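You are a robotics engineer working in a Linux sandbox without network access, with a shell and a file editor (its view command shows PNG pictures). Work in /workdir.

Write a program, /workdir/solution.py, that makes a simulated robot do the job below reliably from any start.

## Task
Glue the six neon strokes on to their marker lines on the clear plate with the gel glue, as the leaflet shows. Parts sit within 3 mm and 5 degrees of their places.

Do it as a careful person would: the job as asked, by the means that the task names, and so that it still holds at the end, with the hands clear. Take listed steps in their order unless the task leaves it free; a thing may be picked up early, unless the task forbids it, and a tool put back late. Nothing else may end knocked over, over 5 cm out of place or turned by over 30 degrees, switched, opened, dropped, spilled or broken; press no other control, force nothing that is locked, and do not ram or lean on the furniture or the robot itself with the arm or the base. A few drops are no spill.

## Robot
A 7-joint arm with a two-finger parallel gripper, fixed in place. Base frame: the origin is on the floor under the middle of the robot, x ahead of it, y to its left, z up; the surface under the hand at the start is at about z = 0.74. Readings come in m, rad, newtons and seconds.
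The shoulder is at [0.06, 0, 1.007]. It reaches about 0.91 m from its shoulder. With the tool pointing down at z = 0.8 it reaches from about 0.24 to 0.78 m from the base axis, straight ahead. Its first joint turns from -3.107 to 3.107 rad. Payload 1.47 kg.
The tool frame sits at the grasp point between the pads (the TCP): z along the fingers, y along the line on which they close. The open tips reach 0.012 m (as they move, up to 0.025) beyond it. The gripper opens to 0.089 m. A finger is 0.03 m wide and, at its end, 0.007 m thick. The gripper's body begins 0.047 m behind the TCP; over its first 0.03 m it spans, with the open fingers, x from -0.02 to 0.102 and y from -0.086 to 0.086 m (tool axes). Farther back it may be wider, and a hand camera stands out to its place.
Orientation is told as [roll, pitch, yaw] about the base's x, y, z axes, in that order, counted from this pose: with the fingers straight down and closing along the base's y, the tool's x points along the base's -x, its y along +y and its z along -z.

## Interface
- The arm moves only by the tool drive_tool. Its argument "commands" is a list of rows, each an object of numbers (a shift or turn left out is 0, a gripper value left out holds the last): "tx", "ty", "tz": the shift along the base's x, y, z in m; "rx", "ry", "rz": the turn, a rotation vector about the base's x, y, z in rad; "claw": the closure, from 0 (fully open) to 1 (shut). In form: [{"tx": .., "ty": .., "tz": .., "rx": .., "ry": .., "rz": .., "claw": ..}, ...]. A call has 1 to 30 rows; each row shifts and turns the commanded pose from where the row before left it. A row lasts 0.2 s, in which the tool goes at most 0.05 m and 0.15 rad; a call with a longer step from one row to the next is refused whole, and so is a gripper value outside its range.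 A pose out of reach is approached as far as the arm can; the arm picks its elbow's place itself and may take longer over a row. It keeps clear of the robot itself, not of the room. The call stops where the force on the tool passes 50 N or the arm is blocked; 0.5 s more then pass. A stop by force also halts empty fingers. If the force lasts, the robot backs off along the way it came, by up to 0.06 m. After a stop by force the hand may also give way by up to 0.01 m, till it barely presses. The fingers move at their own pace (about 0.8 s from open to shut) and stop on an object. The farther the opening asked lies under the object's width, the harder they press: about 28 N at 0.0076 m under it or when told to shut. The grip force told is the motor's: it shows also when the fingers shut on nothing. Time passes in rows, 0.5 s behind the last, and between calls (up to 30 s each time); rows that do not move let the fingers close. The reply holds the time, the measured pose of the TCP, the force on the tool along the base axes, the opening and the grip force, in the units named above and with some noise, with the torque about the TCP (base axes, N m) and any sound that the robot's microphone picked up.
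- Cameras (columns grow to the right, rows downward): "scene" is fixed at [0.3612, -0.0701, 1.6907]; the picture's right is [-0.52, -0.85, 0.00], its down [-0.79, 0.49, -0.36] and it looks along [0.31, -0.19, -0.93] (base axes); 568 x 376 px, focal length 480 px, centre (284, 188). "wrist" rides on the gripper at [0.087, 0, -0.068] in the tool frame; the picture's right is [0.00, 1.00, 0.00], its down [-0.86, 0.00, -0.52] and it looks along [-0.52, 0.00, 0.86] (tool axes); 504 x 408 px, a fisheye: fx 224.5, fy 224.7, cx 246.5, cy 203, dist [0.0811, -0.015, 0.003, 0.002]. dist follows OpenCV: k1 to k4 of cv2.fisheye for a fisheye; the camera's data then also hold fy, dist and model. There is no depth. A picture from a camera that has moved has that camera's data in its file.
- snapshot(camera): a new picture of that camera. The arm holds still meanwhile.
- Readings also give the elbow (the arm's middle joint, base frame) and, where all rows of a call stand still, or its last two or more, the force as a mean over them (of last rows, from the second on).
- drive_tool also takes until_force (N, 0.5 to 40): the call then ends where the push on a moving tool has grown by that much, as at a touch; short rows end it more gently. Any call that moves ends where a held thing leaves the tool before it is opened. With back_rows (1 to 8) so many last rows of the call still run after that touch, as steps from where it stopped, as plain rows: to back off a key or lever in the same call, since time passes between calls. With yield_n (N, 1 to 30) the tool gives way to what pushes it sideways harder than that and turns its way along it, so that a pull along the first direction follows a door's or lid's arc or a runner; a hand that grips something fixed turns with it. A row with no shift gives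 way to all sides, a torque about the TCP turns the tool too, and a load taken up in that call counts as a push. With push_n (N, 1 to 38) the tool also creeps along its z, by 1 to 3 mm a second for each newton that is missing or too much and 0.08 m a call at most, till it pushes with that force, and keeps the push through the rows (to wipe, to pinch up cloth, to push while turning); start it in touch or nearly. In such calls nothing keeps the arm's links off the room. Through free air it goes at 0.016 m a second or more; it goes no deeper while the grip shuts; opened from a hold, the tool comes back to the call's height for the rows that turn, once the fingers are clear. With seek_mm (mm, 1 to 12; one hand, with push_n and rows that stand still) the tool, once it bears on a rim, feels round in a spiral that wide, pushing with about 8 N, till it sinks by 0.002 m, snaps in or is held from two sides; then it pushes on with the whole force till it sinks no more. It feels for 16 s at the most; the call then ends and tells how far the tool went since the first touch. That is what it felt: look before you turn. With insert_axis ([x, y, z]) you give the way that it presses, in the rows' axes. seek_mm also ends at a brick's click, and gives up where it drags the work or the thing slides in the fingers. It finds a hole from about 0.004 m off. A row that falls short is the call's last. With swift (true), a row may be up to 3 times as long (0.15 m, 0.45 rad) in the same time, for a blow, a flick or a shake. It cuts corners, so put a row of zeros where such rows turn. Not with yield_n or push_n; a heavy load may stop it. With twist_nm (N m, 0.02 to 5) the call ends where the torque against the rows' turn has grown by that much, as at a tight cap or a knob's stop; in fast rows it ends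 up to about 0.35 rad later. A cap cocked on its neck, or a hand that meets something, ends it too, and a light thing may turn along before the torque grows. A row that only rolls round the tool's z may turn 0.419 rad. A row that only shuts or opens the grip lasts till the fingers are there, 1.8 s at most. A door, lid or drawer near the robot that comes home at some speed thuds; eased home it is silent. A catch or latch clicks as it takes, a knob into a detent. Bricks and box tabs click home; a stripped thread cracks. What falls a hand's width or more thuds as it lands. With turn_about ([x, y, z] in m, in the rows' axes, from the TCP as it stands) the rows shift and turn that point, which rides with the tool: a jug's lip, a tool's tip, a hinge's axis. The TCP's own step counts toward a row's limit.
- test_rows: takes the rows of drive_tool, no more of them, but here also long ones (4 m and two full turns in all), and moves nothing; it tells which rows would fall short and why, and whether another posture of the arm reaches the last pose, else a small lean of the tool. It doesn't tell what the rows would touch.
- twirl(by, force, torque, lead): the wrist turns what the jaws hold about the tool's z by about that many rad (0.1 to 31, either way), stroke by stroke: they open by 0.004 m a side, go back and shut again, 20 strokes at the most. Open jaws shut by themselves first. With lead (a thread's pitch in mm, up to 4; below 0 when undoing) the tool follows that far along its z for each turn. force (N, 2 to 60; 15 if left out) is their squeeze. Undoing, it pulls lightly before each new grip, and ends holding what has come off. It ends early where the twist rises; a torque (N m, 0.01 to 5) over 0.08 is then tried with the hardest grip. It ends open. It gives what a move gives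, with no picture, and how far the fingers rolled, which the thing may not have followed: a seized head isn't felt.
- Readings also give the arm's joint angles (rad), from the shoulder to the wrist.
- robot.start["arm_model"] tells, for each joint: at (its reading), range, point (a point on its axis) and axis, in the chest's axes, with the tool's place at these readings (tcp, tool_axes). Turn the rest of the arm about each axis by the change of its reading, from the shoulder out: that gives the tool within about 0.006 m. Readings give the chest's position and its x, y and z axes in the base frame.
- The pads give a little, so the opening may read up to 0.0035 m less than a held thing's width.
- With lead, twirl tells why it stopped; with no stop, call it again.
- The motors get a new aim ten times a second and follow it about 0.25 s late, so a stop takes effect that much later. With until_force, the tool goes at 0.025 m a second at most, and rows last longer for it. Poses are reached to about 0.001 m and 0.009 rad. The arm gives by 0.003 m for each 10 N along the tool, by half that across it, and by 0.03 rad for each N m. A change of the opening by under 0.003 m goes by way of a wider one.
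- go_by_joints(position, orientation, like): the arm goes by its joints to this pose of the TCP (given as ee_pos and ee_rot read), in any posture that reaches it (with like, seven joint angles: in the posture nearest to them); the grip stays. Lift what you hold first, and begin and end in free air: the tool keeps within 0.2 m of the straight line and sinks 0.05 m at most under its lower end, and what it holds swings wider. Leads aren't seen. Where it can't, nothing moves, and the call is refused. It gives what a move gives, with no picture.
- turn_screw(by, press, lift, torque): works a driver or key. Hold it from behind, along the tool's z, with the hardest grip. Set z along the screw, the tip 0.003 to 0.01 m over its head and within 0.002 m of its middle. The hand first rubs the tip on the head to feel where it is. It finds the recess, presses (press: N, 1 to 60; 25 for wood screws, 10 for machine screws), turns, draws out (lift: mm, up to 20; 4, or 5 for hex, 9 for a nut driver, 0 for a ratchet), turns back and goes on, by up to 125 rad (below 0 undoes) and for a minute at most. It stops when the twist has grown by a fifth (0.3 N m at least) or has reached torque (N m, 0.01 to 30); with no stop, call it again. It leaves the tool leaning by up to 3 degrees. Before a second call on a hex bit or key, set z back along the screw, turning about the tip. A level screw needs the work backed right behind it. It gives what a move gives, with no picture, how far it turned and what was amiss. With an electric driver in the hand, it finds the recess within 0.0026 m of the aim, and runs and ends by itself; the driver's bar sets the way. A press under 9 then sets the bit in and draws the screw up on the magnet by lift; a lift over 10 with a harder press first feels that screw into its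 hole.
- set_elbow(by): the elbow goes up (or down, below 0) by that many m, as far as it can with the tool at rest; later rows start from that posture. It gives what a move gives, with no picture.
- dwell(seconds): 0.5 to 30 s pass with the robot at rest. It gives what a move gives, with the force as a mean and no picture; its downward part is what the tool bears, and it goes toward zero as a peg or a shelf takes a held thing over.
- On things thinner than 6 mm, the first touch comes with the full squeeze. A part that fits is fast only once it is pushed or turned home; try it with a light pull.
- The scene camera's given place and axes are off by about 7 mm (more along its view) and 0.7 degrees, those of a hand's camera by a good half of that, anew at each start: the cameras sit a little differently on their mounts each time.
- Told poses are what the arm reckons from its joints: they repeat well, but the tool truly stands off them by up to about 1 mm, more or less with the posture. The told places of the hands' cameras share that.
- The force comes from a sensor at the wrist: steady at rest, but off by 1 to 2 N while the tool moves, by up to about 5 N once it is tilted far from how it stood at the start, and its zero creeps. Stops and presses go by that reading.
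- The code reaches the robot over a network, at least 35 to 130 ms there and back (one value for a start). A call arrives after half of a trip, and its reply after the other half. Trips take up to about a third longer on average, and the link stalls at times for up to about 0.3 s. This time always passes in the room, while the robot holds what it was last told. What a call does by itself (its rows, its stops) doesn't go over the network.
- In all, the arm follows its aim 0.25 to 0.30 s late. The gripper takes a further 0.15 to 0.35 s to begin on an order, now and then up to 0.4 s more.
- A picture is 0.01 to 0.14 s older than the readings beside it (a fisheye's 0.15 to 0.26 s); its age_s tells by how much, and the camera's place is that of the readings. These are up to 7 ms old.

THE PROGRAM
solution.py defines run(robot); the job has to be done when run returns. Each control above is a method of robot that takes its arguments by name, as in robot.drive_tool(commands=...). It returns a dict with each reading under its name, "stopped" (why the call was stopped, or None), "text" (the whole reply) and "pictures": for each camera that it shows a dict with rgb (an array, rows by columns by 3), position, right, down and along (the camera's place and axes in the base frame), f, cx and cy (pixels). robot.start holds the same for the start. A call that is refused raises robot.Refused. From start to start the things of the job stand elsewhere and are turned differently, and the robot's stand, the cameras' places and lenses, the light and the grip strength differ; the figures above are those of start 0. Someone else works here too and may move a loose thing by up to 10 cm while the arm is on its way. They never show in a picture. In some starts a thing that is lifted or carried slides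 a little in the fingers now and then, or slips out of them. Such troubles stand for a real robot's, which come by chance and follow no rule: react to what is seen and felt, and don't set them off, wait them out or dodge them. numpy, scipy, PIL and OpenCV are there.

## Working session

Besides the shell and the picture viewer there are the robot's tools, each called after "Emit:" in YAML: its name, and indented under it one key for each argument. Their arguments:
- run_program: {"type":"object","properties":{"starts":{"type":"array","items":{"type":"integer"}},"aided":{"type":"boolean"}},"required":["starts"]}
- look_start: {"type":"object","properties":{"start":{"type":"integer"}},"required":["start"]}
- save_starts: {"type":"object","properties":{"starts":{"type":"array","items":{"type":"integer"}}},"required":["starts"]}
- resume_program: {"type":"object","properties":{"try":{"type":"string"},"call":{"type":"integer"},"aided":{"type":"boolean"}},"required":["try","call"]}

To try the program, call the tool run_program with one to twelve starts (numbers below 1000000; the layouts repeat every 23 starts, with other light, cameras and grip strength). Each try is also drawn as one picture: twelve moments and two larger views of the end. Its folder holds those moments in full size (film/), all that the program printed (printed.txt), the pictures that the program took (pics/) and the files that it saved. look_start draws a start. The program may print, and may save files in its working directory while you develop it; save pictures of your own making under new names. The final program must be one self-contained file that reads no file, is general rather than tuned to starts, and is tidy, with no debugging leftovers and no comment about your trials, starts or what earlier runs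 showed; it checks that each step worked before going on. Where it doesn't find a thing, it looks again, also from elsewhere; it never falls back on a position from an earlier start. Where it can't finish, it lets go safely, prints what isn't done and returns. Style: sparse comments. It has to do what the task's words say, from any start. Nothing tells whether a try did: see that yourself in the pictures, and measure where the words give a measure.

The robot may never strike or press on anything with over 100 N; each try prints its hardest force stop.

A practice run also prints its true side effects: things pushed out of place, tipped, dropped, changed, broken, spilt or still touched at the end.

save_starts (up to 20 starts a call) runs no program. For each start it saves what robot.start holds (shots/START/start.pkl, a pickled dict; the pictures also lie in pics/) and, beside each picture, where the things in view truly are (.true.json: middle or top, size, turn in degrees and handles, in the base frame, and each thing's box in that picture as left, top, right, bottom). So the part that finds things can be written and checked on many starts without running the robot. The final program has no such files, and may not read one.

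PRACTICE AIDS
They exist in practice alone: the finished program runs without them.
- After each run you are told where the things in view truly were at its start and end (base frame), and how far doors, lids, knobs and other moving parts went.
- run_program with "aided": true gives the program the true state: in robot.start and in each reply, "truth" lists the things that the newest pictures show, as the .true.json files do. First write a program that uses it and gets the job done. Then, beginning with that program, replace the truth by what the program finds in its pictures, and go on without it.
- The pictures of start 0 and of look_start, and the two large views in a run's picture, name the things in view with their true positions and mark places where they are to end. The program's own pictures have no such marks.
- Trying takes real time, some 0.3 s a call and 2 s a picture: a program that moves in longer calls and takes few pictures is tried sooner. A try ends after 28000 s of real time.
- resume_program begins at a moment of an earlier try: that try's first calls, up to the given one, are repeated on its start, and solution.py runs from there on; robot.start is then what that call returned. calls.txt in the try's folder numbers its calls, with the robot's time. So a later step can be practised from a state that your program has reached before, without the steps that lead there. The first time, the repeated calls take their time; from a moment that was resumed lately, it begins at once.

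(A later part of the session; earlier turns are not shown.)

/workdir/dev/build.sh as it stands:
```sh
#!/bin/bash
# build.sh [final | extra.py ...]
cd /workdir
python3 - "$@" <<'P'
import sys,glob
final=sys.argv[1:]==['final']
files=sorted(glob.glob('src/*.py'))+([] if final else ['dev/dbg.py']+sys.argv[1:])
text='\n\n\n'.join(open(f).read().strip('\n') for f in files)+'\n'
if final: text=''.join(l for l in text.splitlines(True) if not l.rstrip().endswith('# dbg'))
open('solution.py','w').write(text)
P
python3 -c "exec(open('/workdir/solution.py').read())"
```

```bash
cd /workdir; sed -n 311,610p src/70_job.py; cat dev/dbg.py
```

```text
        way = next((way for way in ways if room.flat_on_table(shape) and way[0].can_take(room, T)), None)
        if way:
            return way if self.hover(way[0]) else None
        grip, rest = staging_way(room, shape, [way[0] for way in ways])
        if self.hover(grip):
            self.take(grip)
            self.set_aside(rest)
            if shape not in STROKES:
                self.examine(shape.thing, rest[:3, 3])
        return None

    # ------------------------------------------------------------ the glue

    def check_bottle(self):
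        """Look how the bottle sits in the fingers; gives the picture."""
        view, start, pinch = self.look_at_held(), self.held_at, pinch_of(BOTTLE, self.in_hand)
        score, T = 0.0, start
        for sag, spread in ((0, SAGGED), (0.012, SAGGED), (0.024, SAGGED), (0.036, SAGGED), (0, SWUNG), (0.02, SWUNG)):
            if score < 0.75:
                fit = refit(BOTTLE, [view], start @ pose(-sag * UP), spread, pivot=pinch)
                score, T = max((score, T), fit, key=lambda f: f[0])
        dbg("hold", BOTTLE.name, round(score, 2), show(inverse(start) @ T), round(self.arm.opening, 4), "old", dbg_err(BOTTLE, start), "new", dbg_err(BOTTLE, T))  # dbg
        if score > 0.5 and norm((T - start)[:3, 3]) > 3.5 * MM:
            self.in_hand = inverse(self.arm.tool) @ T
        return view

    def take_bottle(self, grip, winding):
        arm, room = self.arm, self.room
        standing = bottle_at(room.holder[:3, 3], winding)
        goal = standing @ grip
        self.travel(goal @ pose((0, 0, -HOVER)), 0.05)
        score, seen = refit(BOTTLE_IN_HOLDER, [arm.look()], room.holder, UPRIGHT)
        dbg("holder", round(score, 2), show(inverse(room.holder) @ seen)[:2], dbg_err(BOTTLE, room.holder))  # dbg
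        if score < 0.6:
            room.bottle_home = False
            raise Trouble("the glue bottle is not in its holder")
        arm.move([goal], 0.02)
        arm.settle((0, 0, 0), goal[:3, 3])
        self.grasp(BOTTLE, 2 * BOTTLE.RADIUS, goal, standing)
        self.winding, room.bottle_home = winding, False
        dbg("gripped", show(inverse(goal) @ arm.tool), arm.reading["wrist_force"])  # dbg
        arm.move([arm.raised(BOTTLE_LIFT + 0.025)], 0.02, rest=1)
        self.check_bottle()
        short = room.holder[2, 3] + BOTTLE_LIFT - self.held_at[2, 3]
        if short > 4 * MM:
            arm.rise(short)

    def nozzle_at(self, tip):
        return bottle_at(tip, self.winding) @ inverse(self.in_hand)

    def return_bottle(self):
        arm, floor = self.arm, self.room.holder[:3, 3]

        def short():
            return self.held_at[2, 3] - floor[2]

        for _ in range(3):
            self.travel(within_reach(self.nozzle_at(floor + (BOTTLE_LIFT + 0.02) * UP), 0.008))
            self.check_bottle()
            arm.move([self.nozzle_at(floor + h * UP) for h in (BOTTLE_LIFT, 0.024)], 0.02)
            arm.settle(self.in_hand[:3, 3], floor + 0.024 * UP)
            arm.feel(shifted(arm.aim, -0.028 * UP), force=3, step=5 * MM)
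            dbg("returned", show(inverse(pose(floor)) @ self.held_at)[:3], arm.reading["wrist_force"])  # dbg
            if 0.011 < short() < 0.022:
                arm.seek_down()
                dbg("sought", show(inverse(pose(floor)) @ self.held_at)[:3], arm.reading["stopped"])  # dbg
            if short() < 8 * MM:
                self.release(0.05)
                self.room.bottle_home = True
                arm.move([arm.aim @ pose((0, 0, -HOVER))], 0.03)
                return
            arm.rise(BOTTLE_LIFT - short())
        raise Trouble("the bottle did not go into its holder")

    def dab(self, dot):
        """Touch the nozzle to this spot from just above it; gives the time of the touch."""
        arm = self.arm
        if self.held_at[2, 3] - dot[2] < 2 * HOP or not arm.feel(self.nozzle_at(dot + HOP * UP), step=5 * MM):
            arm.settle(self.in_hand[:3, 3], dot + HOP * UP)
            if not arm.feel(shifted(arm.aim, -2 * HOP * UP)):
                raise Trouble("the nozzle did not touch the plate")
        dbg("dot", show(inverse(pose(dot)) @ self.held_at)[:3], arm.reading["wrist_force"])  # dbg
        self.confirm_hold()
        sag = self.held_at[2, 3] + PRESSED - dot[2]
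        if abs(sag) > 1.5 * MM:
            self.in_hand = self.in_hand @ pose(-sag * UP)
        return arm.time

    def dot_glue(self, stroke, next_winding):
        """Dot the stroke's line and put the bottle back; gives the time of the first dot."""
        arm, room = self.arm, self.room
        runs = stroke.dots + (0, 7, -7)[self.dot_rounds[stroke] % 3] * MM

        def line(s, height=0.0):
            return apply(room.plate @ stroke.home, at_height(stroke.along(s)[0], height))

        grip, winding = min(islice(bottle_ways(room, line(runs)), 4), default=(None, None),
                            key=lambda way: abs(way[1] % (2 * np.pi) - next_winding) + 10 * abs(way[1]))
        if grip is None:
            raise Trouble("the glue bottle is out of reach")
        self.take_bottle(grip, winding)
        self.travel(self.nozzle_at(line(runs[0], LIFT)))
        self.trim_plate(self.check_bottle())
        self.dot_rounds[stroke] += 1
        first = self.dab(line(runs[0]))
        for a, b in zip(runs, runs[1:]):
            arm.move([self.nozzle_at(p) for p in line(np.linspace(a, b, int((b - a) / 0.02) + 2), HOP)], rest=1)
            self.dab(line(b))
        arm.move([arm.raised(LIFT), within_reach(self.nozzle_at(line(runs, LIFT).mean(0)))], 0.025, rest=1)
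        view = self.check_bottle()
        seen = sum(dot_shows(view, room.plate, stroke, s) for s in runs)
        dbg("dots seen", seen, "of", len(runs))  # dbg
        self.return_bottle()
        if seen < len(runs) - 1:
            raise Trouble("the glue dots do not show on the line")
        return first

    def retrieve_bottle(self):
        """Find the dropped bottle and stand it in its holder again."""
        for _ in range(5):
            fallen = self.locate(BOTTLE)
            if fallen is BOTTLE_IN_HOLDER:
                self.room.bottle_home = True
                return
            way = self.ready_way(fallen, uprighting_ways(self.room))
            if way:
                grip, self.winding = way
                self.take(grip)
                self.held, self.in_hand = BOTTLE, self.in_hand @ fallen.upright
                return self.return_bottle()
        raise Trouble("the glue bottle could not be picked up")

    # ------------------------------------------------------------ the strokes

    def stand_up(self, grip, spot, side):
        """Stand a fallen stroke on its cut end, take it anew by its walls and set it on its foot."""
        arm, fallen = self.arm, grip.shape
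        T, way_round = on_end(grip, spot, side)
        self.take(grip)
        self.carry(T)
        if abs(self.lower(T, force=1.5, depth=4 * MM)) > 5 * MM:
            raise Trouble(f"the {fallen.name} would not stand on its end")
        self.release(TURNING_ROOM)
        dbg("on end", arm.reading["joint angles"])  # dbg
        arm.move(way_round, 0.02, rest=1)
        arm.settle((0, 0, 0), way_round[-1][:3, 3])
        arm.look()  # dbg
        dbg("round", arm.reading["joint angles"])  # dbg
        self.grasp(fallen.thing, 2 * HALF_WIDTH, way_round[-1], T @ fallen.upright)
        arm.rise(LIFT)
        self.lay_aside()

    def turn_over(self, tumbled):
        grip, rest = turning_way(self.room, tumbled)
        dbg("turning", round(grip.width, 3), "tilts", np.degrees([tilt_of(self.room.things[tumbled]), tilt_of(rest), np.pi - tilt_of(grip.taking(self.room.things[tumbled])), np.pi - tilt_of(grip.holding(rest))]).round(), "fall", round(apply(rest, tumbled.hull)[:, 2].min() - self.room.table, 4))  # dbg
        if self.hover(grip):
            self.take(grip)
            self.carry(rest)
            self.lower(rest, force=2.0)
            self.release(grip.spread)
            self.arm.rise(LIFT)
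            self.examine(tumbled.thing, rest[:3, 3])

    def lay_ready(self, stroke):
        """Hover over the stroke, standing ready; gives a grip and the home that it can be taken to."""
        for _ in range(10):
            shape = self.locate(stroke)
            if shape is TUMBLED[stroke]:
                self.turn_over(shape)
                continue
            way = self.ready_way(shape, (placing_ways if shape is stroke else upending_ways)(self.room, shape))
            if way and shape is stroke:
                return way
            if way:
                self.stand_up(*way)
        raise Trouble(f"the {stroke.name} could not be laid ready")

    def mount(self, stroke):
        arm, room = self.arm, self.room
        if arm.contorted:
            self.refold(arm.polar)
        grip, home = self.lay_ready(stroke)
        if arm.time > self.dry_at - FETCH_TIME:
            self.dry_at = self.dot_glue(stroke, arm.polar[5]) + WET_TIME
            grip, home = self.lay_ready(stroke)
        if arm.time > self.dry_at - FETCH_TIME:
            raise Trouble("the glue is too old")
        self.take(grip)
        view = self.carry(room.plate @ home)
        self.trim_plate(view)
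        area = mismatch(stroke, view, self.held_at, room.others(stroke))
        dbg("carry", stroke.name, area, round(self.arm.opening, 4), dbg_err(stroke, self.held_at))  # dbg
        dbg("glue age", round(arm.time - self.dry_at + WET_TIME, 1))  # dbg
        if area > (100 if stroke.straight else 1200):
            raise Trouble(f"the {stroke.name} has slid in the fingers")
        self.dry_at = 0.0
        if self.lower(room.plate @ home) > 0.012:
            arm.rise(LIFT)
            raise Trouble(f"the {stroke.name} met something above the plate")
        self.leave(room.plate @ home)
        self.trim_plate(arm.look())
        dbg("off", dbg_true(stroke))  # dbg
        arm.wait(SET_TIME)
        if not self.holds_fast(grip.width):
            raise Trouble(f"the {stroke.name} did not stick")
        self.glued[stroke] = home

    def misplaced(self):
        """Look over the finished sign; gives the strokes that are not seen to stand on their lines."""
        room, astray = self.room, []
        views = self.pictures(room.plate, CLOSE_VIEWS[2:])
        for stroke in STROKES:
            score, T = refit(stroke, views, room.things[stroke], ON_LEVEL, room.others(stroke))
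            offsets = [offset_between(room.plate @ home, T) for home in stroke.homes]
            dbg("final", stroke.name, round(score, 2), np.array(min(offsets, key=lambda o: o[1])) * [1000, 57.3], dbg_true(stroke))  # dbg
            if score < 0.5 or not np.less(offsets, TOLERANCE).all(1).any():
                astray.append(stroke)
        return astray

    # ------------------------------------------------------------ the whole job

    def put_away(self):
        """Put away whatever is held and lift the hand clear."""
        arm = self.arm
        if self.held:
            arm.wait(1.0)
        if self.still_holding():
            if self.held is BOTTLE:
                self.return_bottle()
            else:
                self.lay_aside()
        arm.follow([arm.raised(TABLE_Z + 0.09 - arm.aim[2, 3])], 0.02)

    def glue_on(self, stroke):
        self.put_away()
        if not self.room.bottle_home:
            self.retrieve_bottle()
        try:
            self.mount(stroke)
        except Stuck:
            if stroke not in self.room.things:
                raise
            self.glued[stroke] = inverse(self.room.plate) @ self.room.things[stroke]

    def persist(self, step, tries):
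        for attempt in range(tries):
            try:
                return step(attempt)
            except (Trouble, self.arm.robot.Refused) as trouble:
                dbg("TROUBLE", trouble, "|", self.arm.reading["text"][-200:].replace("\n", " "))  # dbg
                self.arm.look()  # dbg
                self.arm.look("scene")  # dbg
                if attempt == tries - 1 or isinstance(trouble, Stuck):
                    raise
                print(f"{trouble}; trying again")

    def work(self):
        self.persist(self.survey, len(VARIANTS))
        for stroke in STROKES:
            dbg("====", stroke.name)  # dbg
            self.persist(lambda _: self.glue_on(stroke), 8)
        self.put_away()
        for stroke in self.misplaced():
            print(f"not done: the {stroke.name} is glued on, but is not seen to stand on its line")
        self.refold(self.arm.polar)

    def give_up(self):
        """Leave nothing in the hand, and the hand clear."""
        arm = self.arm
        try:
            self.put_away()
        except (Trouble, arm.robot.Refused):
            if self.held:
                arm.feel(shifted(arm.aim, (TABLE_Z - arm.aim[2, 3]) * UP), force=3, step=5 * MM)
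                self.release(self.width + 0.02)
            arm.follow([arm.raised(0.1)], 0.02)


def run(robot):
    job = Job(robot)
    dbg_start(job)  # dbg
    try:
        job.work()
    except (Trouble, robot.Refused) as trouble:
        job.give_up()
        print("stopped:", trouble)
        for stroke in job.loose:
            print(f"not done: the {stroke.name} is not glued on its line")
        if job.room and not job.room.bottle_home:
            print("not done: the glue bottle is not back in its holder")
    dbg_end(job)  # dbg
import pickle
DBG = dict(log=[], out=[], truth={}, job=None)
TN = dict(zip([s.name for s in STROKES] + ['glue bottle'], ['blue neon vee', 'long blue neon stroke', 'short green neon stroke', 'long green neon stroke', 'orange neon curl', 'pink neon hook', 'gel glue bottle']))
np.set_printoptions(precision=2, suppress=True, linewidth=170)
def show(T): return np.r_[T[:3, 3] * 1000, np.degrees(Rotation.from_matrix(T[:3, :3]).as_rotvec())].round(1)
def dbg(*a):
    line = f"{DBG['job'].arm.time:6.1f} p{len(DBG['log']) - 1} " + ' '.join(map(str, a))
    DBG['out'].append(line); open('out.txt', 'a').write(line + '\n')
def dbg_start(job): DBG.update(job=job, log=[], out=[], truth={})
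def dbg_look(arm, camera):
    r = arm.robot.snapshot(camera=camera); job = DBG['job']
    DBG['truth'] = {t['name']: t for t in r.get('truth') or []}
    DBG['log'].append(dict(cam=camera, pic=r['pictures'][camera], tool=arm.tool, told=arm.view(r['pictures'][camera], camera).told, opening=arm.opening, truth=r.get('truth'), time=arm.time, mount=arm.mounts['wrist'].copy(),
        held=job.held and job.held.name, in_hand=job.in_hand, plate=job.room and job.room.plate, strokes=job.room and {s.name: T for s, T in job.room.things.items()}))
    return arm.view(r['pictures'][camera], camera)
def dbg_err(thing, T):
    t = {t['name']: t for t in DBG['job'].arm.reading.get('truth') or []}.get(TN[thing.name]) and DBG['truth'].get(TN[thing.name]) or DBG['truth'].get(TN[thing.name])
    if not t: return ''
    if isinstance(thing, Fallen): return f"err {((apply(T @ thing.upright, (0, 0, .0485 if thing.thing is BOTTLE else .008)) - t['centre']) * 1000).round(1)} tilt {t['tilt']}"
    if isinstance(thing, Tumbled): return f"err {((apply(T, (thing.hull.min(0) + thing.hull.max(0)) / 2) - t['centre']) * 1000).round(1)} tilt {t['tilt']} / {np.degrees(tilt_of(T)):.0f}"
    if thing is BOTTLE: return f"err {((apply(T, (0, 0, .0485)) - t['centre']) * 1000).round(1)} tilt {t['tilt']}"
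    k = thing.skin([0.0])[:, :2]; c = apply(T, np.r_[(k.min(0) + k.max(0)) / 2, .008])
    dy = np.degrees(wrap(yaw_of(T) - np.radians(t['yaw']))); dy = (dy + 90) % 180 - 90 if thing.straight else dy
    return f"err {((c - t['centre']) * 1000).round(1)} {dy:.0f} tilt {t['tilt']}"
def dbg_survey(job, views):
    dbg('survey', show(job.room.plate), 'found', len(job.room.things), 'leaflets', [show(l)[[0, 1, 5]].tolist() for l in job.room.leaflets], 'mount', job.arm.mounts['wrist'] * 1000)
def dbg_end(job):
    pickle.dump(DBG['log'], open('log.pkl', 'wb'))
def dbg_true(stroke):
    t, p = DBG['truth'].get(TN[stroke.name]), DBG['truth'].get('marked clear plate')
    if not t or not p: return ''
    k = stroke.skin([0.0])[:, :2]; c = apply(flat_pose(*p['centre'], np.radians(p['yaw'])) @ stroke.home, np.r_[(k.min(0) + k.max(0)) / 2, .01])
    return f"TRUE {((t['centre'] - c) * 1000).round(1)} {t['yaw'] - p['yaw']} tilt {t['tilt']}"
```

```bash
cd /workdir; cp -r src bak/src_1223_2200; dev/build.sh; cat dev/load.py | head -60; cat dev/t59.py; cat dev/sum.py; cat dev/exp_turn.py; cat dev/w.py
```

```text
import glob,pickle,numpy as np
for f in sorted(glob.glob('/workdir/src/*.py')): exec(compile(open(f).read(),f,'exec'))
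np.set_printoptions(precision=2,suppress=True,linewidth=170)
def load(path):
    L=pickle.load(open(path,'rb')); m={'wrist':np.zeros(6),'scene':np.zeros(6)}; T={}
    for l in L:
        l['v']=mkview(l['pic'],m[l['cam']],l['tool'])
        for t in l.get('truth') or []: T[t['name']]=t
    return L,T
TN=dict(zip([s.name for s in STROKES],['blue neon vee','long blue neon stroke','short green neon stroke','long green neon stroke','orange neon curl','pink neon hook']))
def true_pose(s,t):
    c=np.array(t.get('middle',t.get('centre'))); yaw=np.radians(t['turn'] if 'turn' in t else t['yaw'])
    k=s.skin([0.0])[:,:2]; bb=(k.min(0)+k.max(0))/2
    return flat_pose(c[0],c[1],c[2]-0.008,yaw)@pose(at_height(-bb,0))
def survey(n):
    L,T=load(glob.glob(f'/workdir/runs/01[56]_start{n}/log.pkl')[0])
    W=[l['v'] for l in L if l['cam']=='wrist']
    p=T['marked clear plate']; c=p.get('middle',p.get('centre'))
    P=calibrate(W,flat_pose(c[0],c[1],.747,-np.pi/2),True)
    return L,T,P
def tile(v,s,S,extra=(),size=250,outline=None):
    px=v.project(apply(S,s.core)); c=(px.min(0)+px.max(0))/2; h=max((px.max(0)-px.min(0)).max()/2+24,22); k=size/2/h
    M=np.array([[k,0,size/2-k*c[0]],[0,k,size/2-k*c[1]]]); im=cv2.warpAffine(v.rgb[...,::-1].copy(),M,(size,size),flags=cv2.INTER_CUBIC)
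    g=np.stack(np.meshgrid(np.arange(size),np.arange(size)),-1).reshape(-1,2); g=(g-M[:,2])/k
    for X,col in [(S,(0,0,255))]+[(e,(0,255,255)) for e in extra]:
        m=(s.gaps(apply(inverse(X),v.camera[:3,3]),v.rays(g)@X[:3,:3])<0).reshape(size,size).astype(np.uint8)
        cv2.drawContours(im,cv2.findContours(m,cv2.RETR_LIST,cv2.CHAIN_APPROX_NONE)[0],-1,col,1)
    if outline is not None:
        for q in outline: cv2.circle(im,tuple(np.int32(q*k+M[:,2]+.5)),1,(255,255,255),-1)
    return im[::-1,::-1].copy()
def sheet(tiles,cols=6,path='/tmp/a.png'):
    while len(tiles)%cols: tiles.append(tiles[0]*0)
    cv2.imwrite(path,np.vstack([np.hstack(tiles[k:k+cols]) for k in range(0,len(tiles),cols)]))
import json
from PIL import Image
def picview(f,mount,C):
    d=json.load(open(f[:-4]+'.json')); d['rgb']=np.array(Image.open(f).convert('RGB')); v=mkview(d,mount,None); v.tool=v.told@inverse(C); return v
def show(T): return np.r_[T[:3,3]*1000,np.degrees(Rotation.from_matrix(T[:3,:3]).as_rotvec())].round(1)

def make_room(n):
    L,T,P=survey(n); W=[l['v'] for l in L if l['cam']=='wrist']
    R=Room(P,find(BOTTLE_IN_HOLDER,W,.752),find_leaflets(W,P),bare_table(W))
    for s in STROKES: R.things[s]=true_pose(s,T[TN[s.name]])
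    R.note_clutter(); return R
BYNAME={s.name:s for s in STROKES+[BOTTLE]}
def runlog(n):
    L=pickle.load(open(glob.glob(f'/workdir/runs/{n:03d}_*/log.pkl' if isinstance(n,int) else f'/workdir/runs/{n}/log.pkl')[0],'rb'))
    for l in L:
        l['v']=mkview(l['pic'],l['mount'] if l['cam']=='wrist' else np.zeros(6),l['tool'],l.get('told')); l['T']={t['name']:t for t in l.get('truth') or []}
    return L
def recal(d,dz=0):
    import re
    L=runlog(d); level=float(re.search(r'level ([\d.]+)',open(f'/workdir/runs/{d}/out.txt').read())[1])+dz
    W=[l for l in L if l['cam']=='wrist']; m=W[10]['mount'].copy(); M=inverse(W[0]['tool'])@W[0]['v'].told
    for l in W: l['v']=mkview(l['pic'],m,l['tool']); l['v'].told=l['tool']@M
    P=W[10]['plate'].copy(); P[2,3]=level
    return L,calibrate([l['v'] for l in W[:10]],P,True)
def centre(s,T):
    k=s.skin([0.0])[:,:2]; return apply(T,np.r_[(k.min(0)+k.max(0))/2,.008])
def cases(*kinds):
exec(open('/workdir/dev/load.py').read())
import sys,time
tiles=[]
dbg=lambda *a: print(*a,end=' ')
for a in sys.argv[1:]:
    d,name,i,n=a.split(':'); L=runlog(d); ls=L[int(i):int(i)+int(n)]; s=[s for s in STROKES if name in s.name.replace(' ','_')][0]
    V=[l['v'] for l in ls]; t0=time.time()
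    room=Room(ls[0]['plate'],None,[],np.ones(area_grid(CELL,0).shape[:2],bool)); room.things={BYNAME[k]:T for k,T in ls[0]['strokes'].items() if k!=s.name}
    sc,shape,T=make_out(s,V,room); t=next(l['T'][TN[s.name]] for l in ls if TN[s.name] in l['T'])
    print('|',d,t['tilt'],t['centre'],round(time.time()-t0,1))
    if shape and n=='4': tiles+=[tile(v,shape,T,size=300) for v in V]
sheet(tiles,4)
import sys,glob,re
for d in sorted(glob.glob(f'/workdir/runs/{int(sys.argv[1]):03d}_*'),key=lambda d:int(d.split('start')[1])):
    if len(sys.argv)>2 and d.split('start')[1] not in sys.argv[2:]: continue
    print('#',d.split('/')[-1]); row=''; n=0; last=''
    for l in open(d+'/out.txt'):
        l=l.rstrip(); w=l.split()
        if len(w)<3 or not w[1].startswith('p'): continue
        k=w[2]; odd=False
        if k=='====':
            if row: print(row)
            row='  '+' '.join(w[3:5])[:10].ljust(11)
        elif k=='glue': row+=f' age {w[4]}'
        elif k=='off': row+=' '+re.sub(r' +',' ',l[l.index('off')+9:])
        elif k=='pull': row+=f' n{w[3]}'
        elif k=='route':
            if w[3]!='0' or w[4]!='0': row+=f' r{w[3]}/{w[4]}'
        elif k=='level': print('  level',w[3],w[5])
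        elif k=='hold':
            e=re.search(r'old err \[(.*?)\]',l); m=re.search(r'\[(.*?)\]',l)
            odd=float(w[5])<.7 or abs(float(m[1].split()[2]))>3.4 or (e and max(abs(float(x)) for x in e[1].split())>2.9)
        elif k=='carry':
            e=re.search(r'err \[(.*?)\]',l); odd=int(re.search(r' (\d+) 0\.',l)[1])>60 or (e and max(abs(float(x)) for x in e[1].split())>2.4)
        elif k=='over': odd=float(re.search(r' (\d\.\d+) \[',l)[1])<.8
        elif k=='stands': odd=float(w[3])<.75
        elif k=='dots': odd=w[4]!=w[6]
        elif k=='final':
            m=re.search(r' (\d\.\d+) \[(.*?)\](?: TRUE \[(.*?)\] (\S+) tilt (\d+))?',l); o=[float(x) for x in m[2].split()]; tr=[float(x) for x in (m[3] or '0 0 0').split()]; odd=float(m[1])<.7 or o[0]>2 or o[1]>2.5 or (tr[0]**2+tr[1]**2)**.5>2 or abs(tr[2])>1.5 or int(m[5] or 0)>1
        elif k=='survey': odd='found 6' not in l
        elif k=='cannot': row+=' refold'
        elif k=='sought': row+=' sought'
        elif k not in('holder','gripped','plate','dot','returned','took','down','facing','on','round'): odd=True
        if odd and l[12:60]!=last:
            last=l[12:60]
            n+=1
            if n<22: print('    !',re.sub(r' +',' ',l.split('|')[0])[:210])
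    print(row)
import traceback
def truth_of(job, thing):
    for cam in ('wrist', 'scene'):
        t = [t for t in job.arm.robot.snapshot(camera=cam)['truth'] if t['name'] == TN[thing.name]]
        if t: return t[0]
    return dict(tilt=None, centre=None)
def run(robot):
    job = Job(robot); dbg_start(job); job.survey(0); arm, room = job.arm, job.room
    for k in PARTS:
        s = STROKES[k]; tb = TUMBLED[s]
        try:
            job.examine(s, room.things[s][:3, 3]); dbg('SEEN', k, truth_of(job, s)['tilt'])
            for goal in (-1, 1):
                for n in range(3):
                    shape = job.locate(s); T = room.things[shape]; tilt = truth_of(job, s)['tilt']
                    if isinstance(shape, Fallen): dbg('fallen'); break
                    if (tilt > 170 if goal < 0 else tilt < 10): break
                    options = [T, T @ tb.twin]
                    if abs(tilt - 90) > 20: T = min(options, key=lambda P: abs(np.degrees(tilt_of(P)) - tilt))
                    else: T = max(options, key=lambda P: P[:3, 2] @ LAST[0][:3, 2])
                    dbg('TRUEPOSE', k, tilt, T.round(5).tolist())
                    room.forget(s); room.things[tb] = T if goal > 0 else T @ tb.twin
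                    rest = turning_way(room, tb)[1]; LAST[0] = rest if goal > 0 else rest @ tb.twin
                    job.turn_over(tb); dbg('SEEN', k, truth_of(job, s)['tilt'])
        except Trouble as e:
            dbg('TROUBLE', e); job.put_away()
        except Exception as e: dbg('ERROR', traceback.format_exc()[-700:])
    dbg_end(job)
LAST = [None]
PARTS=[4,2,5]
```

Emit:
run_program:
  starts: [2,5,6,7]
  aided: true

```text
start 2: the program ran to its end; ended at 596 s after 384 calls; force stops 0; side effects: none; picture: runs/034_start2/film.png
truly, at the start (base frame, m): blue neon vee middle [0.683, 0.091, 0.748], turned 148.0 degrees; long blue neon stroke middle [0.464, 0.025, 0.748], turned -80.0 degrees; short green neon stroke middle [0.465, -0.401, 0.748], turned -41.0 degrees; long green neon stroke middle [0.713, -0.223, 0.748], turned 76.0 degrees; orange neon curl middle [0.705, -0.02, 0.748], turned 92.0 degrees; pink neon hook middle [0.608, -0.427, 0.748], turned 27.0 degrees; marked clear plate middle [0.57, -0.18, 0.745], turned -90.0 degrees; gel glue bottle middle [0.685, -0.375, 0.8], turned -90.0 degrees
truly, at the end (base frame, m): blue neon vee middle [0.567, -0.18, 0.755], turned -90.0 degrees; long blue neon stroke middle [0.61, -0.179, 0.755], turned -90.0 degrees; short green neon stroke middle [0.514, -0.179, 0.756], turned -90.0 degrees; long green neon stroke middle [0.486, -0.178, 0.755], turned 90.0 degrees; orange neon curl middle [0.629, -0.121, 0.755], turned -89.0 degrees; pink neon hook middle [0.637, -0.217, 0.755], turned -90.0 degrees; marked clear plate middle [0.57, -0.179, 0.745], turned -90.0 degrees; gel glue bottle middle [0.686, -0.375, 0.8], turned -92.0 degrees; cocktail sign leaflet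 middle [0.86, -0.204, 0.873], turned -88.0 degrees
not done: the long green stroke is glued on, but is not seen to stand on its line

start 5: the program ran to its end; ended at 712 s after 516 calls; force stops 0; side effects: none; picture: runs/034_start5/film.png
truly, at the start (base frame, m): blue neon vee middle [0.626, 0.016, 0.748], turned 84.0 degrees; long blue neon stroke middle [0.37, -0.082, 0.748], turned -3.0 degrees; short green neon stroke middle [0.425, -0.178, 0.748], turned -116.0 degrees; long green neon stroke middle [0.708, -0.503, 0.748], turned -8.0 degrees; orange neon curl middle [0.701, 0.046, 0.748], turned -98.0 degrees; pink neon hook middle [0.416, -0.393, 0.748], turned 85.0 degrees; new module middle [0.57, 0.275, 0.749], turned -84.0 degrees; arrow sign board middle [0.62, 0.465, 0.763], turned -90.0 degrees; scrap tray middle [0.695, 0.235, 0.752], turned -90.0 degrees
truly, at the end (base frame, m): blue neon vee middle [0.618, -0.18, 0.755], turned -90.0 degrees; long blue neon stroke middle [0.66, -0.18, 0.755], turned -90.0 degrees; long green neon stroke middle [0.708, -0.503, 0.748], turned -8.0 degrees; orange neon curl middle [0.701, 0.046, 0.748], turned -98.0 degrees; pink neon hook middle [0.416, -0.393, 0.748], turned 85.0 degrees; marked clear plate middle [0.62, -0.18, 0.745], turned -90.0 degrees; green neon reel middle [0.895, -0.625, 0.758], turned -84.0 degrees; cocktail sign leaflet middle [0.893, -0.289, 0.873], turned -95.0 degrees
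the arm did not get there (stopped in row 11: the held thing left the tool; the commanded pose is now the measured one); trying again
the glue bottle is not to be seen; trying again
the glue bottle is not to be seen; trying again
the glue bottle is not to be seen; trying again
the glue bottle is not to be seen; trying again
the glue bottle is not to be seen; trying again
the glue bottle is not to be seen; trying again
stopped: the glue bottle is not to be seen
not done: the short green stroke is not glued on its line
not done: the long green stroke is not glued on its line
not done: the orange curl is not glued on its line
not done: the pink hook is not glued on its line
not done: the glue bottle is not back in its holder

start 6: the program ran to its end; ended at 817 s after 525 calls; force stops 0; side effects: none; picture: runs/034_start6/film.png
truly, at the start (base frame, m): blue neon vee middle [0.601, 0.115, 0.748], turned 159.0 degrees; long blue neon stroke middle [0.341, 0.055, 0.748], turned 152.0 degrees; short green neon stroke middle [0.405, -0.174, 0.748], turned 122.0 degrees; long green neon stroke middle [0.69, -0.403, 0.748], turned -24.0 degrees; orange neon curl middle [0.404, 0.194, 0.748], turned -62.0 degrees; pink neon hook middle [0.421, -0.258, 0.748], turned -96.0 degrees; gel glue bottle middle [0.685, -0.275, 0.8], turned -90.0 degrees; marked clear plate middle [0.57, -0.08, 0.745], turned -90.0 degrees
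truly, at the end (base frame, m): blue neon vee middle [0.569, -0.081, 0.755], turned -90.0 degrees; long blue neon stroke middle [0.611, -0.081, 0.755], turned 90.0 degrees; short green neon stroke middle [0.515, -0.08, 0.755], turned 90.0 degrees; long green neon stroke middle [0.487, -0.079, 0.755], turned -90.0 degrees; orange neon curl middle [0.631, -0.022, 0.755], turned -90.0 degrees; pink neon hook middle [0.639, -0.117, 0.755], turned -89.0 degrees; marked clear plate middle [0.571, -0.08, 0.745], turned -90.0 degrees; gel glue bottle middle [0.686, -0.276, 0.8], turned -87.0 degrees; cocktail sign leaflet middle [0.843, -0.07, 0.873], turned -96.0 degrees
the fingers did not close on the blue vee; trying again
the pink hook met something above the plate; trying again

start 7: the program ran to its end; ended at 603 s after 390 calls; force stops 0; side effects: none; picture: runs/034_start7/film.png
truly, at the start (base frame, m): blue neon vee middle [0.645, 0.041, 0.748], turned 128.0 degrees; long blue neon stroke middle [0.46, -0.025, 0.748], turned 33.0 degrees; short green neon stroke middle [0.576, -0.073, 0.748], turned -49.0 degrees; long green neon stroke middle [0.512, -0.513, 0.748], turned -102.0 degrees; orange neon curl middle [0.416, 0.061, 0.748], turned -95.0 degrees; pink neon hook middle [0.387, -0.198, 0.748], turned 9.0 degrees; new module middle [0.52, 0.225, 0.749], turned -84.0 degrees; arrow sign board middle [0.57, 0.415, 0.763], turned -90.0 degrees; scrap tray middle [0.645, 0.185, 0.752], turned -90.0 degrees; grey hood middle [0.585, 0.605, 0.754], turned -86.0 degrees
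truly, at the end (base frame, m): blue neon vee middle [0.569, -0.229, 0.755], turned -90.0 degrees; long blue neon stroke middle [0.61, -0.23, 0.755], turned 90.0 degrees; short green neon stroke middle [0.515, -0.23, 0.756], turned -90.0 degrees; long green neon stroke middle [0.488, -0.229, 0.755], turned -90.0 degrees; orange neon curl middle [0.631, -0.173, 0.756], turned -90.0 degrees; pink neon hook middle [0.638, -0.266, 0.755], turned -90.0 degrees; marked clear plate middle [0.57, -0.23, 0.745], turned -90.0 degrees; gel glue bottle middle [0.685, -0.424, 0.8], turned -91.0 degrees; cocktail sign leaflet middle [0.844, -0.164, 0.873], turned -88.0 degrees
```

```bash
cd /workdir; python3 dev/sum.py 34
```

```text
# 034_start2
  level 0.7462 0.7451
  blue vee    r0/0.05 age 37.1 [-1. 0. 0.] 0.0 tilt 0 n0.2 n-0.9
  long blue   age 33.1 [-1. 0. 0.] 0.0 tilt 0 n-0.5 n-1.5
  short gree  age 37.2 [-1. 0. 1.] 0.0 tilt 0 n0.6 n-0.5
  long green  age 32.5 [0. 1. 0.] 180.0 tilt 0 n1.6 n0.3
  orange cur  age 32.3 [-0.4 0. 0. ] 1.0 tilt 0 n1.1 n-0.1
    !  592.9 p66 final blue vee 0.79 [2.08 0.34] TRUE [-1. -1. 0.] 0.0 tilt 0
    !  592.9 p66 final short green stroke 0.68 [1.6 0.4] TRUE [-1. 0. 1.] 0.0 tilt 0
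    !  592.9 p66 final long green stroke 0.76 [3.6 0.87] TRUE [-1. 1. 0.] 180.0 tilt 0
  pink hook   r0/0.11 age 35.3 [-1. -0.4 0. ] 0.0 tilt 0 n0.7 n-0.3
# 034_start5
  level 0.7471 0.7459
  blue vee    age 40.3 [0. 0. 0.] 0.0 tilt 0 n1.4 n0.0
  long blue   age 36.7 [0. 0. 0.] 0.0 tilt 0 n0.7 n-0.3
    !  265.0 p30 TROUBLE the arm did not get there (stopped in row 11: the held thing left the tool; the commanded pose is now the measured one) 
    !  290.7 p37 made out glue bottle 0.0 NoneType None None
    !  328.9 p47 TROUBLE the glue bottle is not to be seen 
    !  353.5 p54 made out glue bottle 0.0 NoneType None None
    !  391.7 p64 TROUBLE the glue bottle is not to be seen 
    !  417.7 p71 made out glue bottle 0.0 NoneType None None
    !  456.7 p81 TROUBLE the glue bottle is not to be seen 
    !  482.4 p88 made out glue bottle 0.0 NoneType None None
    !  520.4 p98 TROUBLE the glue bottle is not to be seen 
    !  545.3 p105 made out glue bottle 0.0 NoneType None None
    !  583.3 p115 TROUBLE the glue bottle is not to be seen 
    !  607.9 p122 made out glue bottle 0.0 NoneType None None
    !  646.1 p132 TROUBLE the glue bottle is not to be seen 
    !  670.8 p139 made out glue bottle 0.0 NoneType None None
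    !  709.3 p149 TROUBLE the glue bottle is not to be seen 
  short gree 
# 034_start6
  level 0.7473 0.7453
    !  109.9 p16 TROUBLE the fingers did not close on the blue vee 
    !  113.9 p19 over blue vee 0.0 [0. 0. 0.] err [-28.9 -91.5 -0.1] -2 tilt 0 cost 0.0
    !  129.8 p24 made out blue vee 0.91 Stroke [630.1 207.7 740.3 0.1 -0.1 160.9] 0
    !  149.2 p28 made out blue vee 0.93 Stroke [629.8 207.3 740.4 0.9 -0.9 160.8] 1
  blue vee    age 40.3 [0. 0. 0.] 0.0 tilt 0 n0.4 n-1.0
  long blue   age 36.5 [ 0. -1. 0.] 180.0 tilt 0 n0.5 n-0.3
  short gree  sought age 35.2 [-1. 0. 0.] 180.0 tilt 0 n0.2 n-0.7
  long green  r0.16/0.16 age 40.0 [-1. 0. 0.] 0.0 tilt 0 n0.2 n-1.0
  orange cur  age 33.3 [0.6 0. 0. ] 0.0 tilt 0 n0.9 n-0.3
    !  701.7 p81 TROUBLE the pink hook met something above the plate 
  pink hook   age 38.1 r0/0.05 r0/0.05 age 36.9 [0. 0.6 0. ] 0.0 tilt 0 n0.8 n-0.2
# 034_start7
  level 0.7468 0.7465
  blue vee    age 36.9 [1. 1. 0.] 0.0 tilt 0 n0.6 n-0.3
  long blue   age 33.6 [-1. 0. 0.] 180.0 tilt 0 n1.1 n0.1
  short gree  age 34.2 [-1. 0. 1.] 0.0 tilt 0 n-0.2 n-1.4
  long green  age 32.2 [0. 1. 0.] 0.0 tilt 0 n0.1 n-1.0
  orange cur  age 37.5 [ 0.6 -1. 1. ] 0.0 tilt 0 n-0.1 n-1.0
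    !  599.0 p66 final short green stroke 0.67 [0.35 0.73] TRUE [0. 0. 1.] 0.0 tilt 0
  pink hook   age 32.1 [0. 1.6 0. ] 0.0 tilt 0 n1.3 n0.4
```

View /workdir/runs/034_start5/film.png

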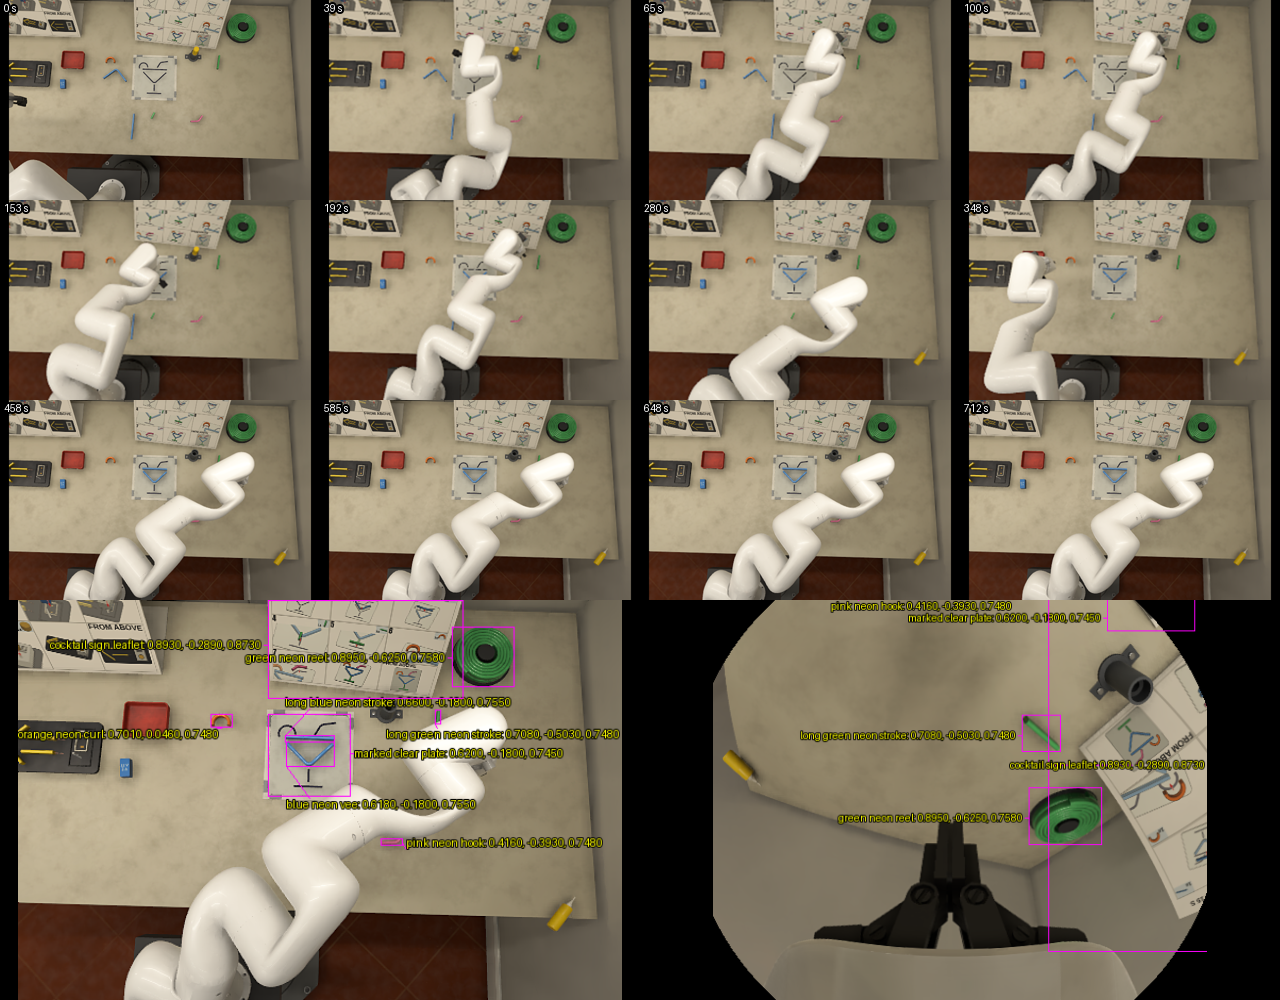

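```bash
cd /workdir; grep -n -B8 -A2 "265.0" runs/034_start5/out.txt | cut -c1-330; cat dev/t48.py; python3 dev/t48.py 28 29 30 31 32 34 2>&1 | grep -i bottle
```

```text
55- 242.8 p27 pull 0.7 [-0.1, 0.4, -0.7] 0.0081
56- 244.2 p27 pull -0.3 [-0.5, 0.3, -0.3] 0.0081
57- 246.3 p27 ==== short green stroke
58- 250.6 p28 over short green stroke 0.98 [ 0.2 -0.4 -0.3] err [ 0.8 -0.2  0.1] 0 tilt 0 cost 0.0
59- 257.0 p29 holder 0.93 [-0.1  0.4] err [ 0.4 -0.   0.6] tilt 0
60- 260.1 p29 gripped [-0.2 -0.3 -0.3  0.1 -0.1  0.3] [-0.7, 0.4, -0.2]
61- 261.9 p30 hold glue bottle 0.88 [ 0.  -0.  -0.2  0.1 -0.  -0. ] 0.0255 old err [ 0.  -0.2  0.5] tilt 0 new err [-0.  -0.3  0.3] tilt 0
62- 261.9 p30 route 0 0 15
63: 265.0 p30 TROUBLE the arm did not get there (stopped in row 11: the held thing left the tool; the commanded pose is now the measured one) | hest position: [0.0, -0.0001, 1.0069] chest axes: [[1.0, 0.0, -0.0001], [0.0, 1.0, 0.0], [0.0001, 0.0, 1.0]] stopped in row 11: the held thing left the tool; the commanded pose is now th
64- 290.7 p37 made out glue bottle 0.0 NoneType None None
65- 305.9 p42 made out glue bottle 0.0 NoneType None None
exec(open('/workdir/dev/load.py').read())
import sys,re,os
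TN['glue bottle']='gel glue bottle'
for d in sorted(sum([glob.glob(f'/workdir/runs/{int(a):03d}_*') for a in sys.argv[1:]],[])):
    if not os.path.exists(d+'/log.pkl'): continue
    L=pickle.load(open(d+'/log.pkl','rb'))
    for line in open(d+'/out.txt'):
        if 'TROUBLE' in line and ('left the tool' in line or 'slipped out' in line):
            i=int(re.search(r' p(\d+) ',line)[1])+1; l=L[i]
            name=l['held'] or next((n for n in TN if n in line.split('|')[0]),None)
            t=None
            for m in L[i:i+8]:
                t=t or next((x for x in m['truth'] or [] if x['name']==TN.get(name)),None)
            hp=l['tool'][:3,3]; P=l['plate']
            row=re.search(r'row (\d+)',line.split('|')[0])
            print(d[14:],i,name,'row',row and row[1],'hand h',round((hp[2]-.74)*1000),'lean',round(np.degrees(np.arccos(-l['tool'][2,2]))),'|',t and ('tilt',t['tilt'],'dist',round(norm((np.array(t['centre'])-hp)[:2])*1000),'z',round(t['centre'][2]*1000-740),'on plate',(apply(inverse(P),t['centre'])[:2]*1000).round()))
030_start11 52 glue bottle row 9 hand h 146 lean 23 | ('tilt', 180, 'dist', 59, 'z', 55, 'on plate', array([17., 55.]))
030_start22 63 glue bottle row None hand h 180 lean 23 | ('tilt', 85, 'dist', 55, 'z', 16, 'on plate', array([152., 148.]))
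032_start11 83 glue bottle row 9 hand h 156 lean 23 | ('tilt', 90, 'dist', 54, 'z', 13, 'on plate', array([102., 142.]))
032_start14 24 glue bottle row 9 hand h 156 lean 23 | ('tilt', 98, 'dist', 47, 'z', 19, 'on plate', array([ 66., 120.]))
032_start14 68 glue bottle row None hand h 178 lean 23 | ('tilt', 90, 'dist', 61, 'z', 13, 'on plate', array([148.,  76.]))
032_start16 13 glue bottle row 12 hand h 148 lean 23 | ('tilt', 90, 'dist', 52, 'z', 20, 'on plate', array([83., 82.]))
032_start16 35 glue bottle row 10 hand h 153 lean 23 | ('tilt', 81, 'dist', 76, 'z', 15, 'on plate', array([133.,  55.]))
032_start16 85 glue bottle row 6 hand h 181 lean 23 | ('tilt', 0, 'dist', 1, 'z', 60, 'on plate', array([196., 116.]))
032_start16 156 glue bottle row 11 hand h 175 lean 23 | ('tilt', 90, 'dist', 141, 'z', 20, 'on plate', array([65., 58.]))
032_start8 81 glue bottle row 15 hand h 135 lean 23 | ('tilt', 90, 'dist', 25, 'z', 20, 'on plate', array([-0., 83.]))
034_start5 31 glue bottle row 11 hand h 151 lean 23 | ('tilt', 90, 'dist', 277, 'z', 13, 'on plate', array([ 306., -118.]))
```

```bash
cd /workdir; grep -h -E "SEEN" runs/033_start0/out.txt | awk '{printf "%s:%s:%s ",$2,$4,$5}'; echo; grep -h -E "SEEN" runs/033_start1/out.txt | awk '{printf "%s:%s:%s ",$2,$4,$5}'; echo; cat dev/t38.py; sed -n 60,90p dev/load.py
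```

```text
p13:4:0 p19:4:90 p25:4:180 p30:2:0 p36:2:0 p42:2:90 p46:5:0 p52:5:90 p58:5:90 p64:5:90 p70:5:90 p76:5:90 p82:5:90 
p13:4:0 p19:4:90 p25:4:180 p31:4:90 p37:4:0 p41:2:0 p47:2:90 p51:5:0 p57:5:90 p63:5:90 p69:5:90 p75:5:90 p81:5:90 p87:5:90 
exec(open('/workdir/dev/load.py').read())
import sys
# t38.py name size run:idx ...  crops round the truth
name=sys.argv[1]; half=float(sys.argv[2]); tiles=[]
for a in sys.argv[3:]:
    d,idx=a.split(':'); L=runlog(d)
    for i in idx.split(','):
        l=L[int(i)]; t=l['T'].get(TN.get(name,name)) or [x for k,x in l['T'].items() if name in k][0]; v=l['v']
        c=v.project(np.array(t['centre'])); h=half*v.focal[0]/norm(np.array(t['centre'])-v.camera[:3,3]); k=170/h
        im=cv2.warpAffine(v.rgb[...,::-1].copy(),np.array([[k,0,170-k*c[0]],[0,k,170-k*c[1]]]),(340,340),flags=cv2.INTER_CUBIC)[::-1,::-1].copy()
        cv2.putText(im,f"{d[-7:]} {i} tilt {t['tilt']}",(4,16),0,.5,(0,0,255),1); tiles.append(im)
sheet(tiles,4)
def cases(*kinds):
    for d,kind,name,l,P in pickle.load(open('/tmp/cases.pkl','rb')):
        if kind in kinds:
            l['v']=mkview(l['pic'],l['mount'],l['tool']); l['v'].told=l['told']; yield d,kind,BYNAME.get(name),l,P

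_View=View
def mkview(pic,mount,tool,told=None):
    v=_View(pic,told_place(pic) if told is None else told,mount); v.tool=tool; return v

def dbg(*a): print('  dbg',*a)
```

```bash
cd /workdir; python3 dev/t38.py "orange neon curl" 0.035 033_start0:10,11,12,13 033_start0:22,23,24,25 033_start1:16,17,18,19
```

```text
(no output)
```

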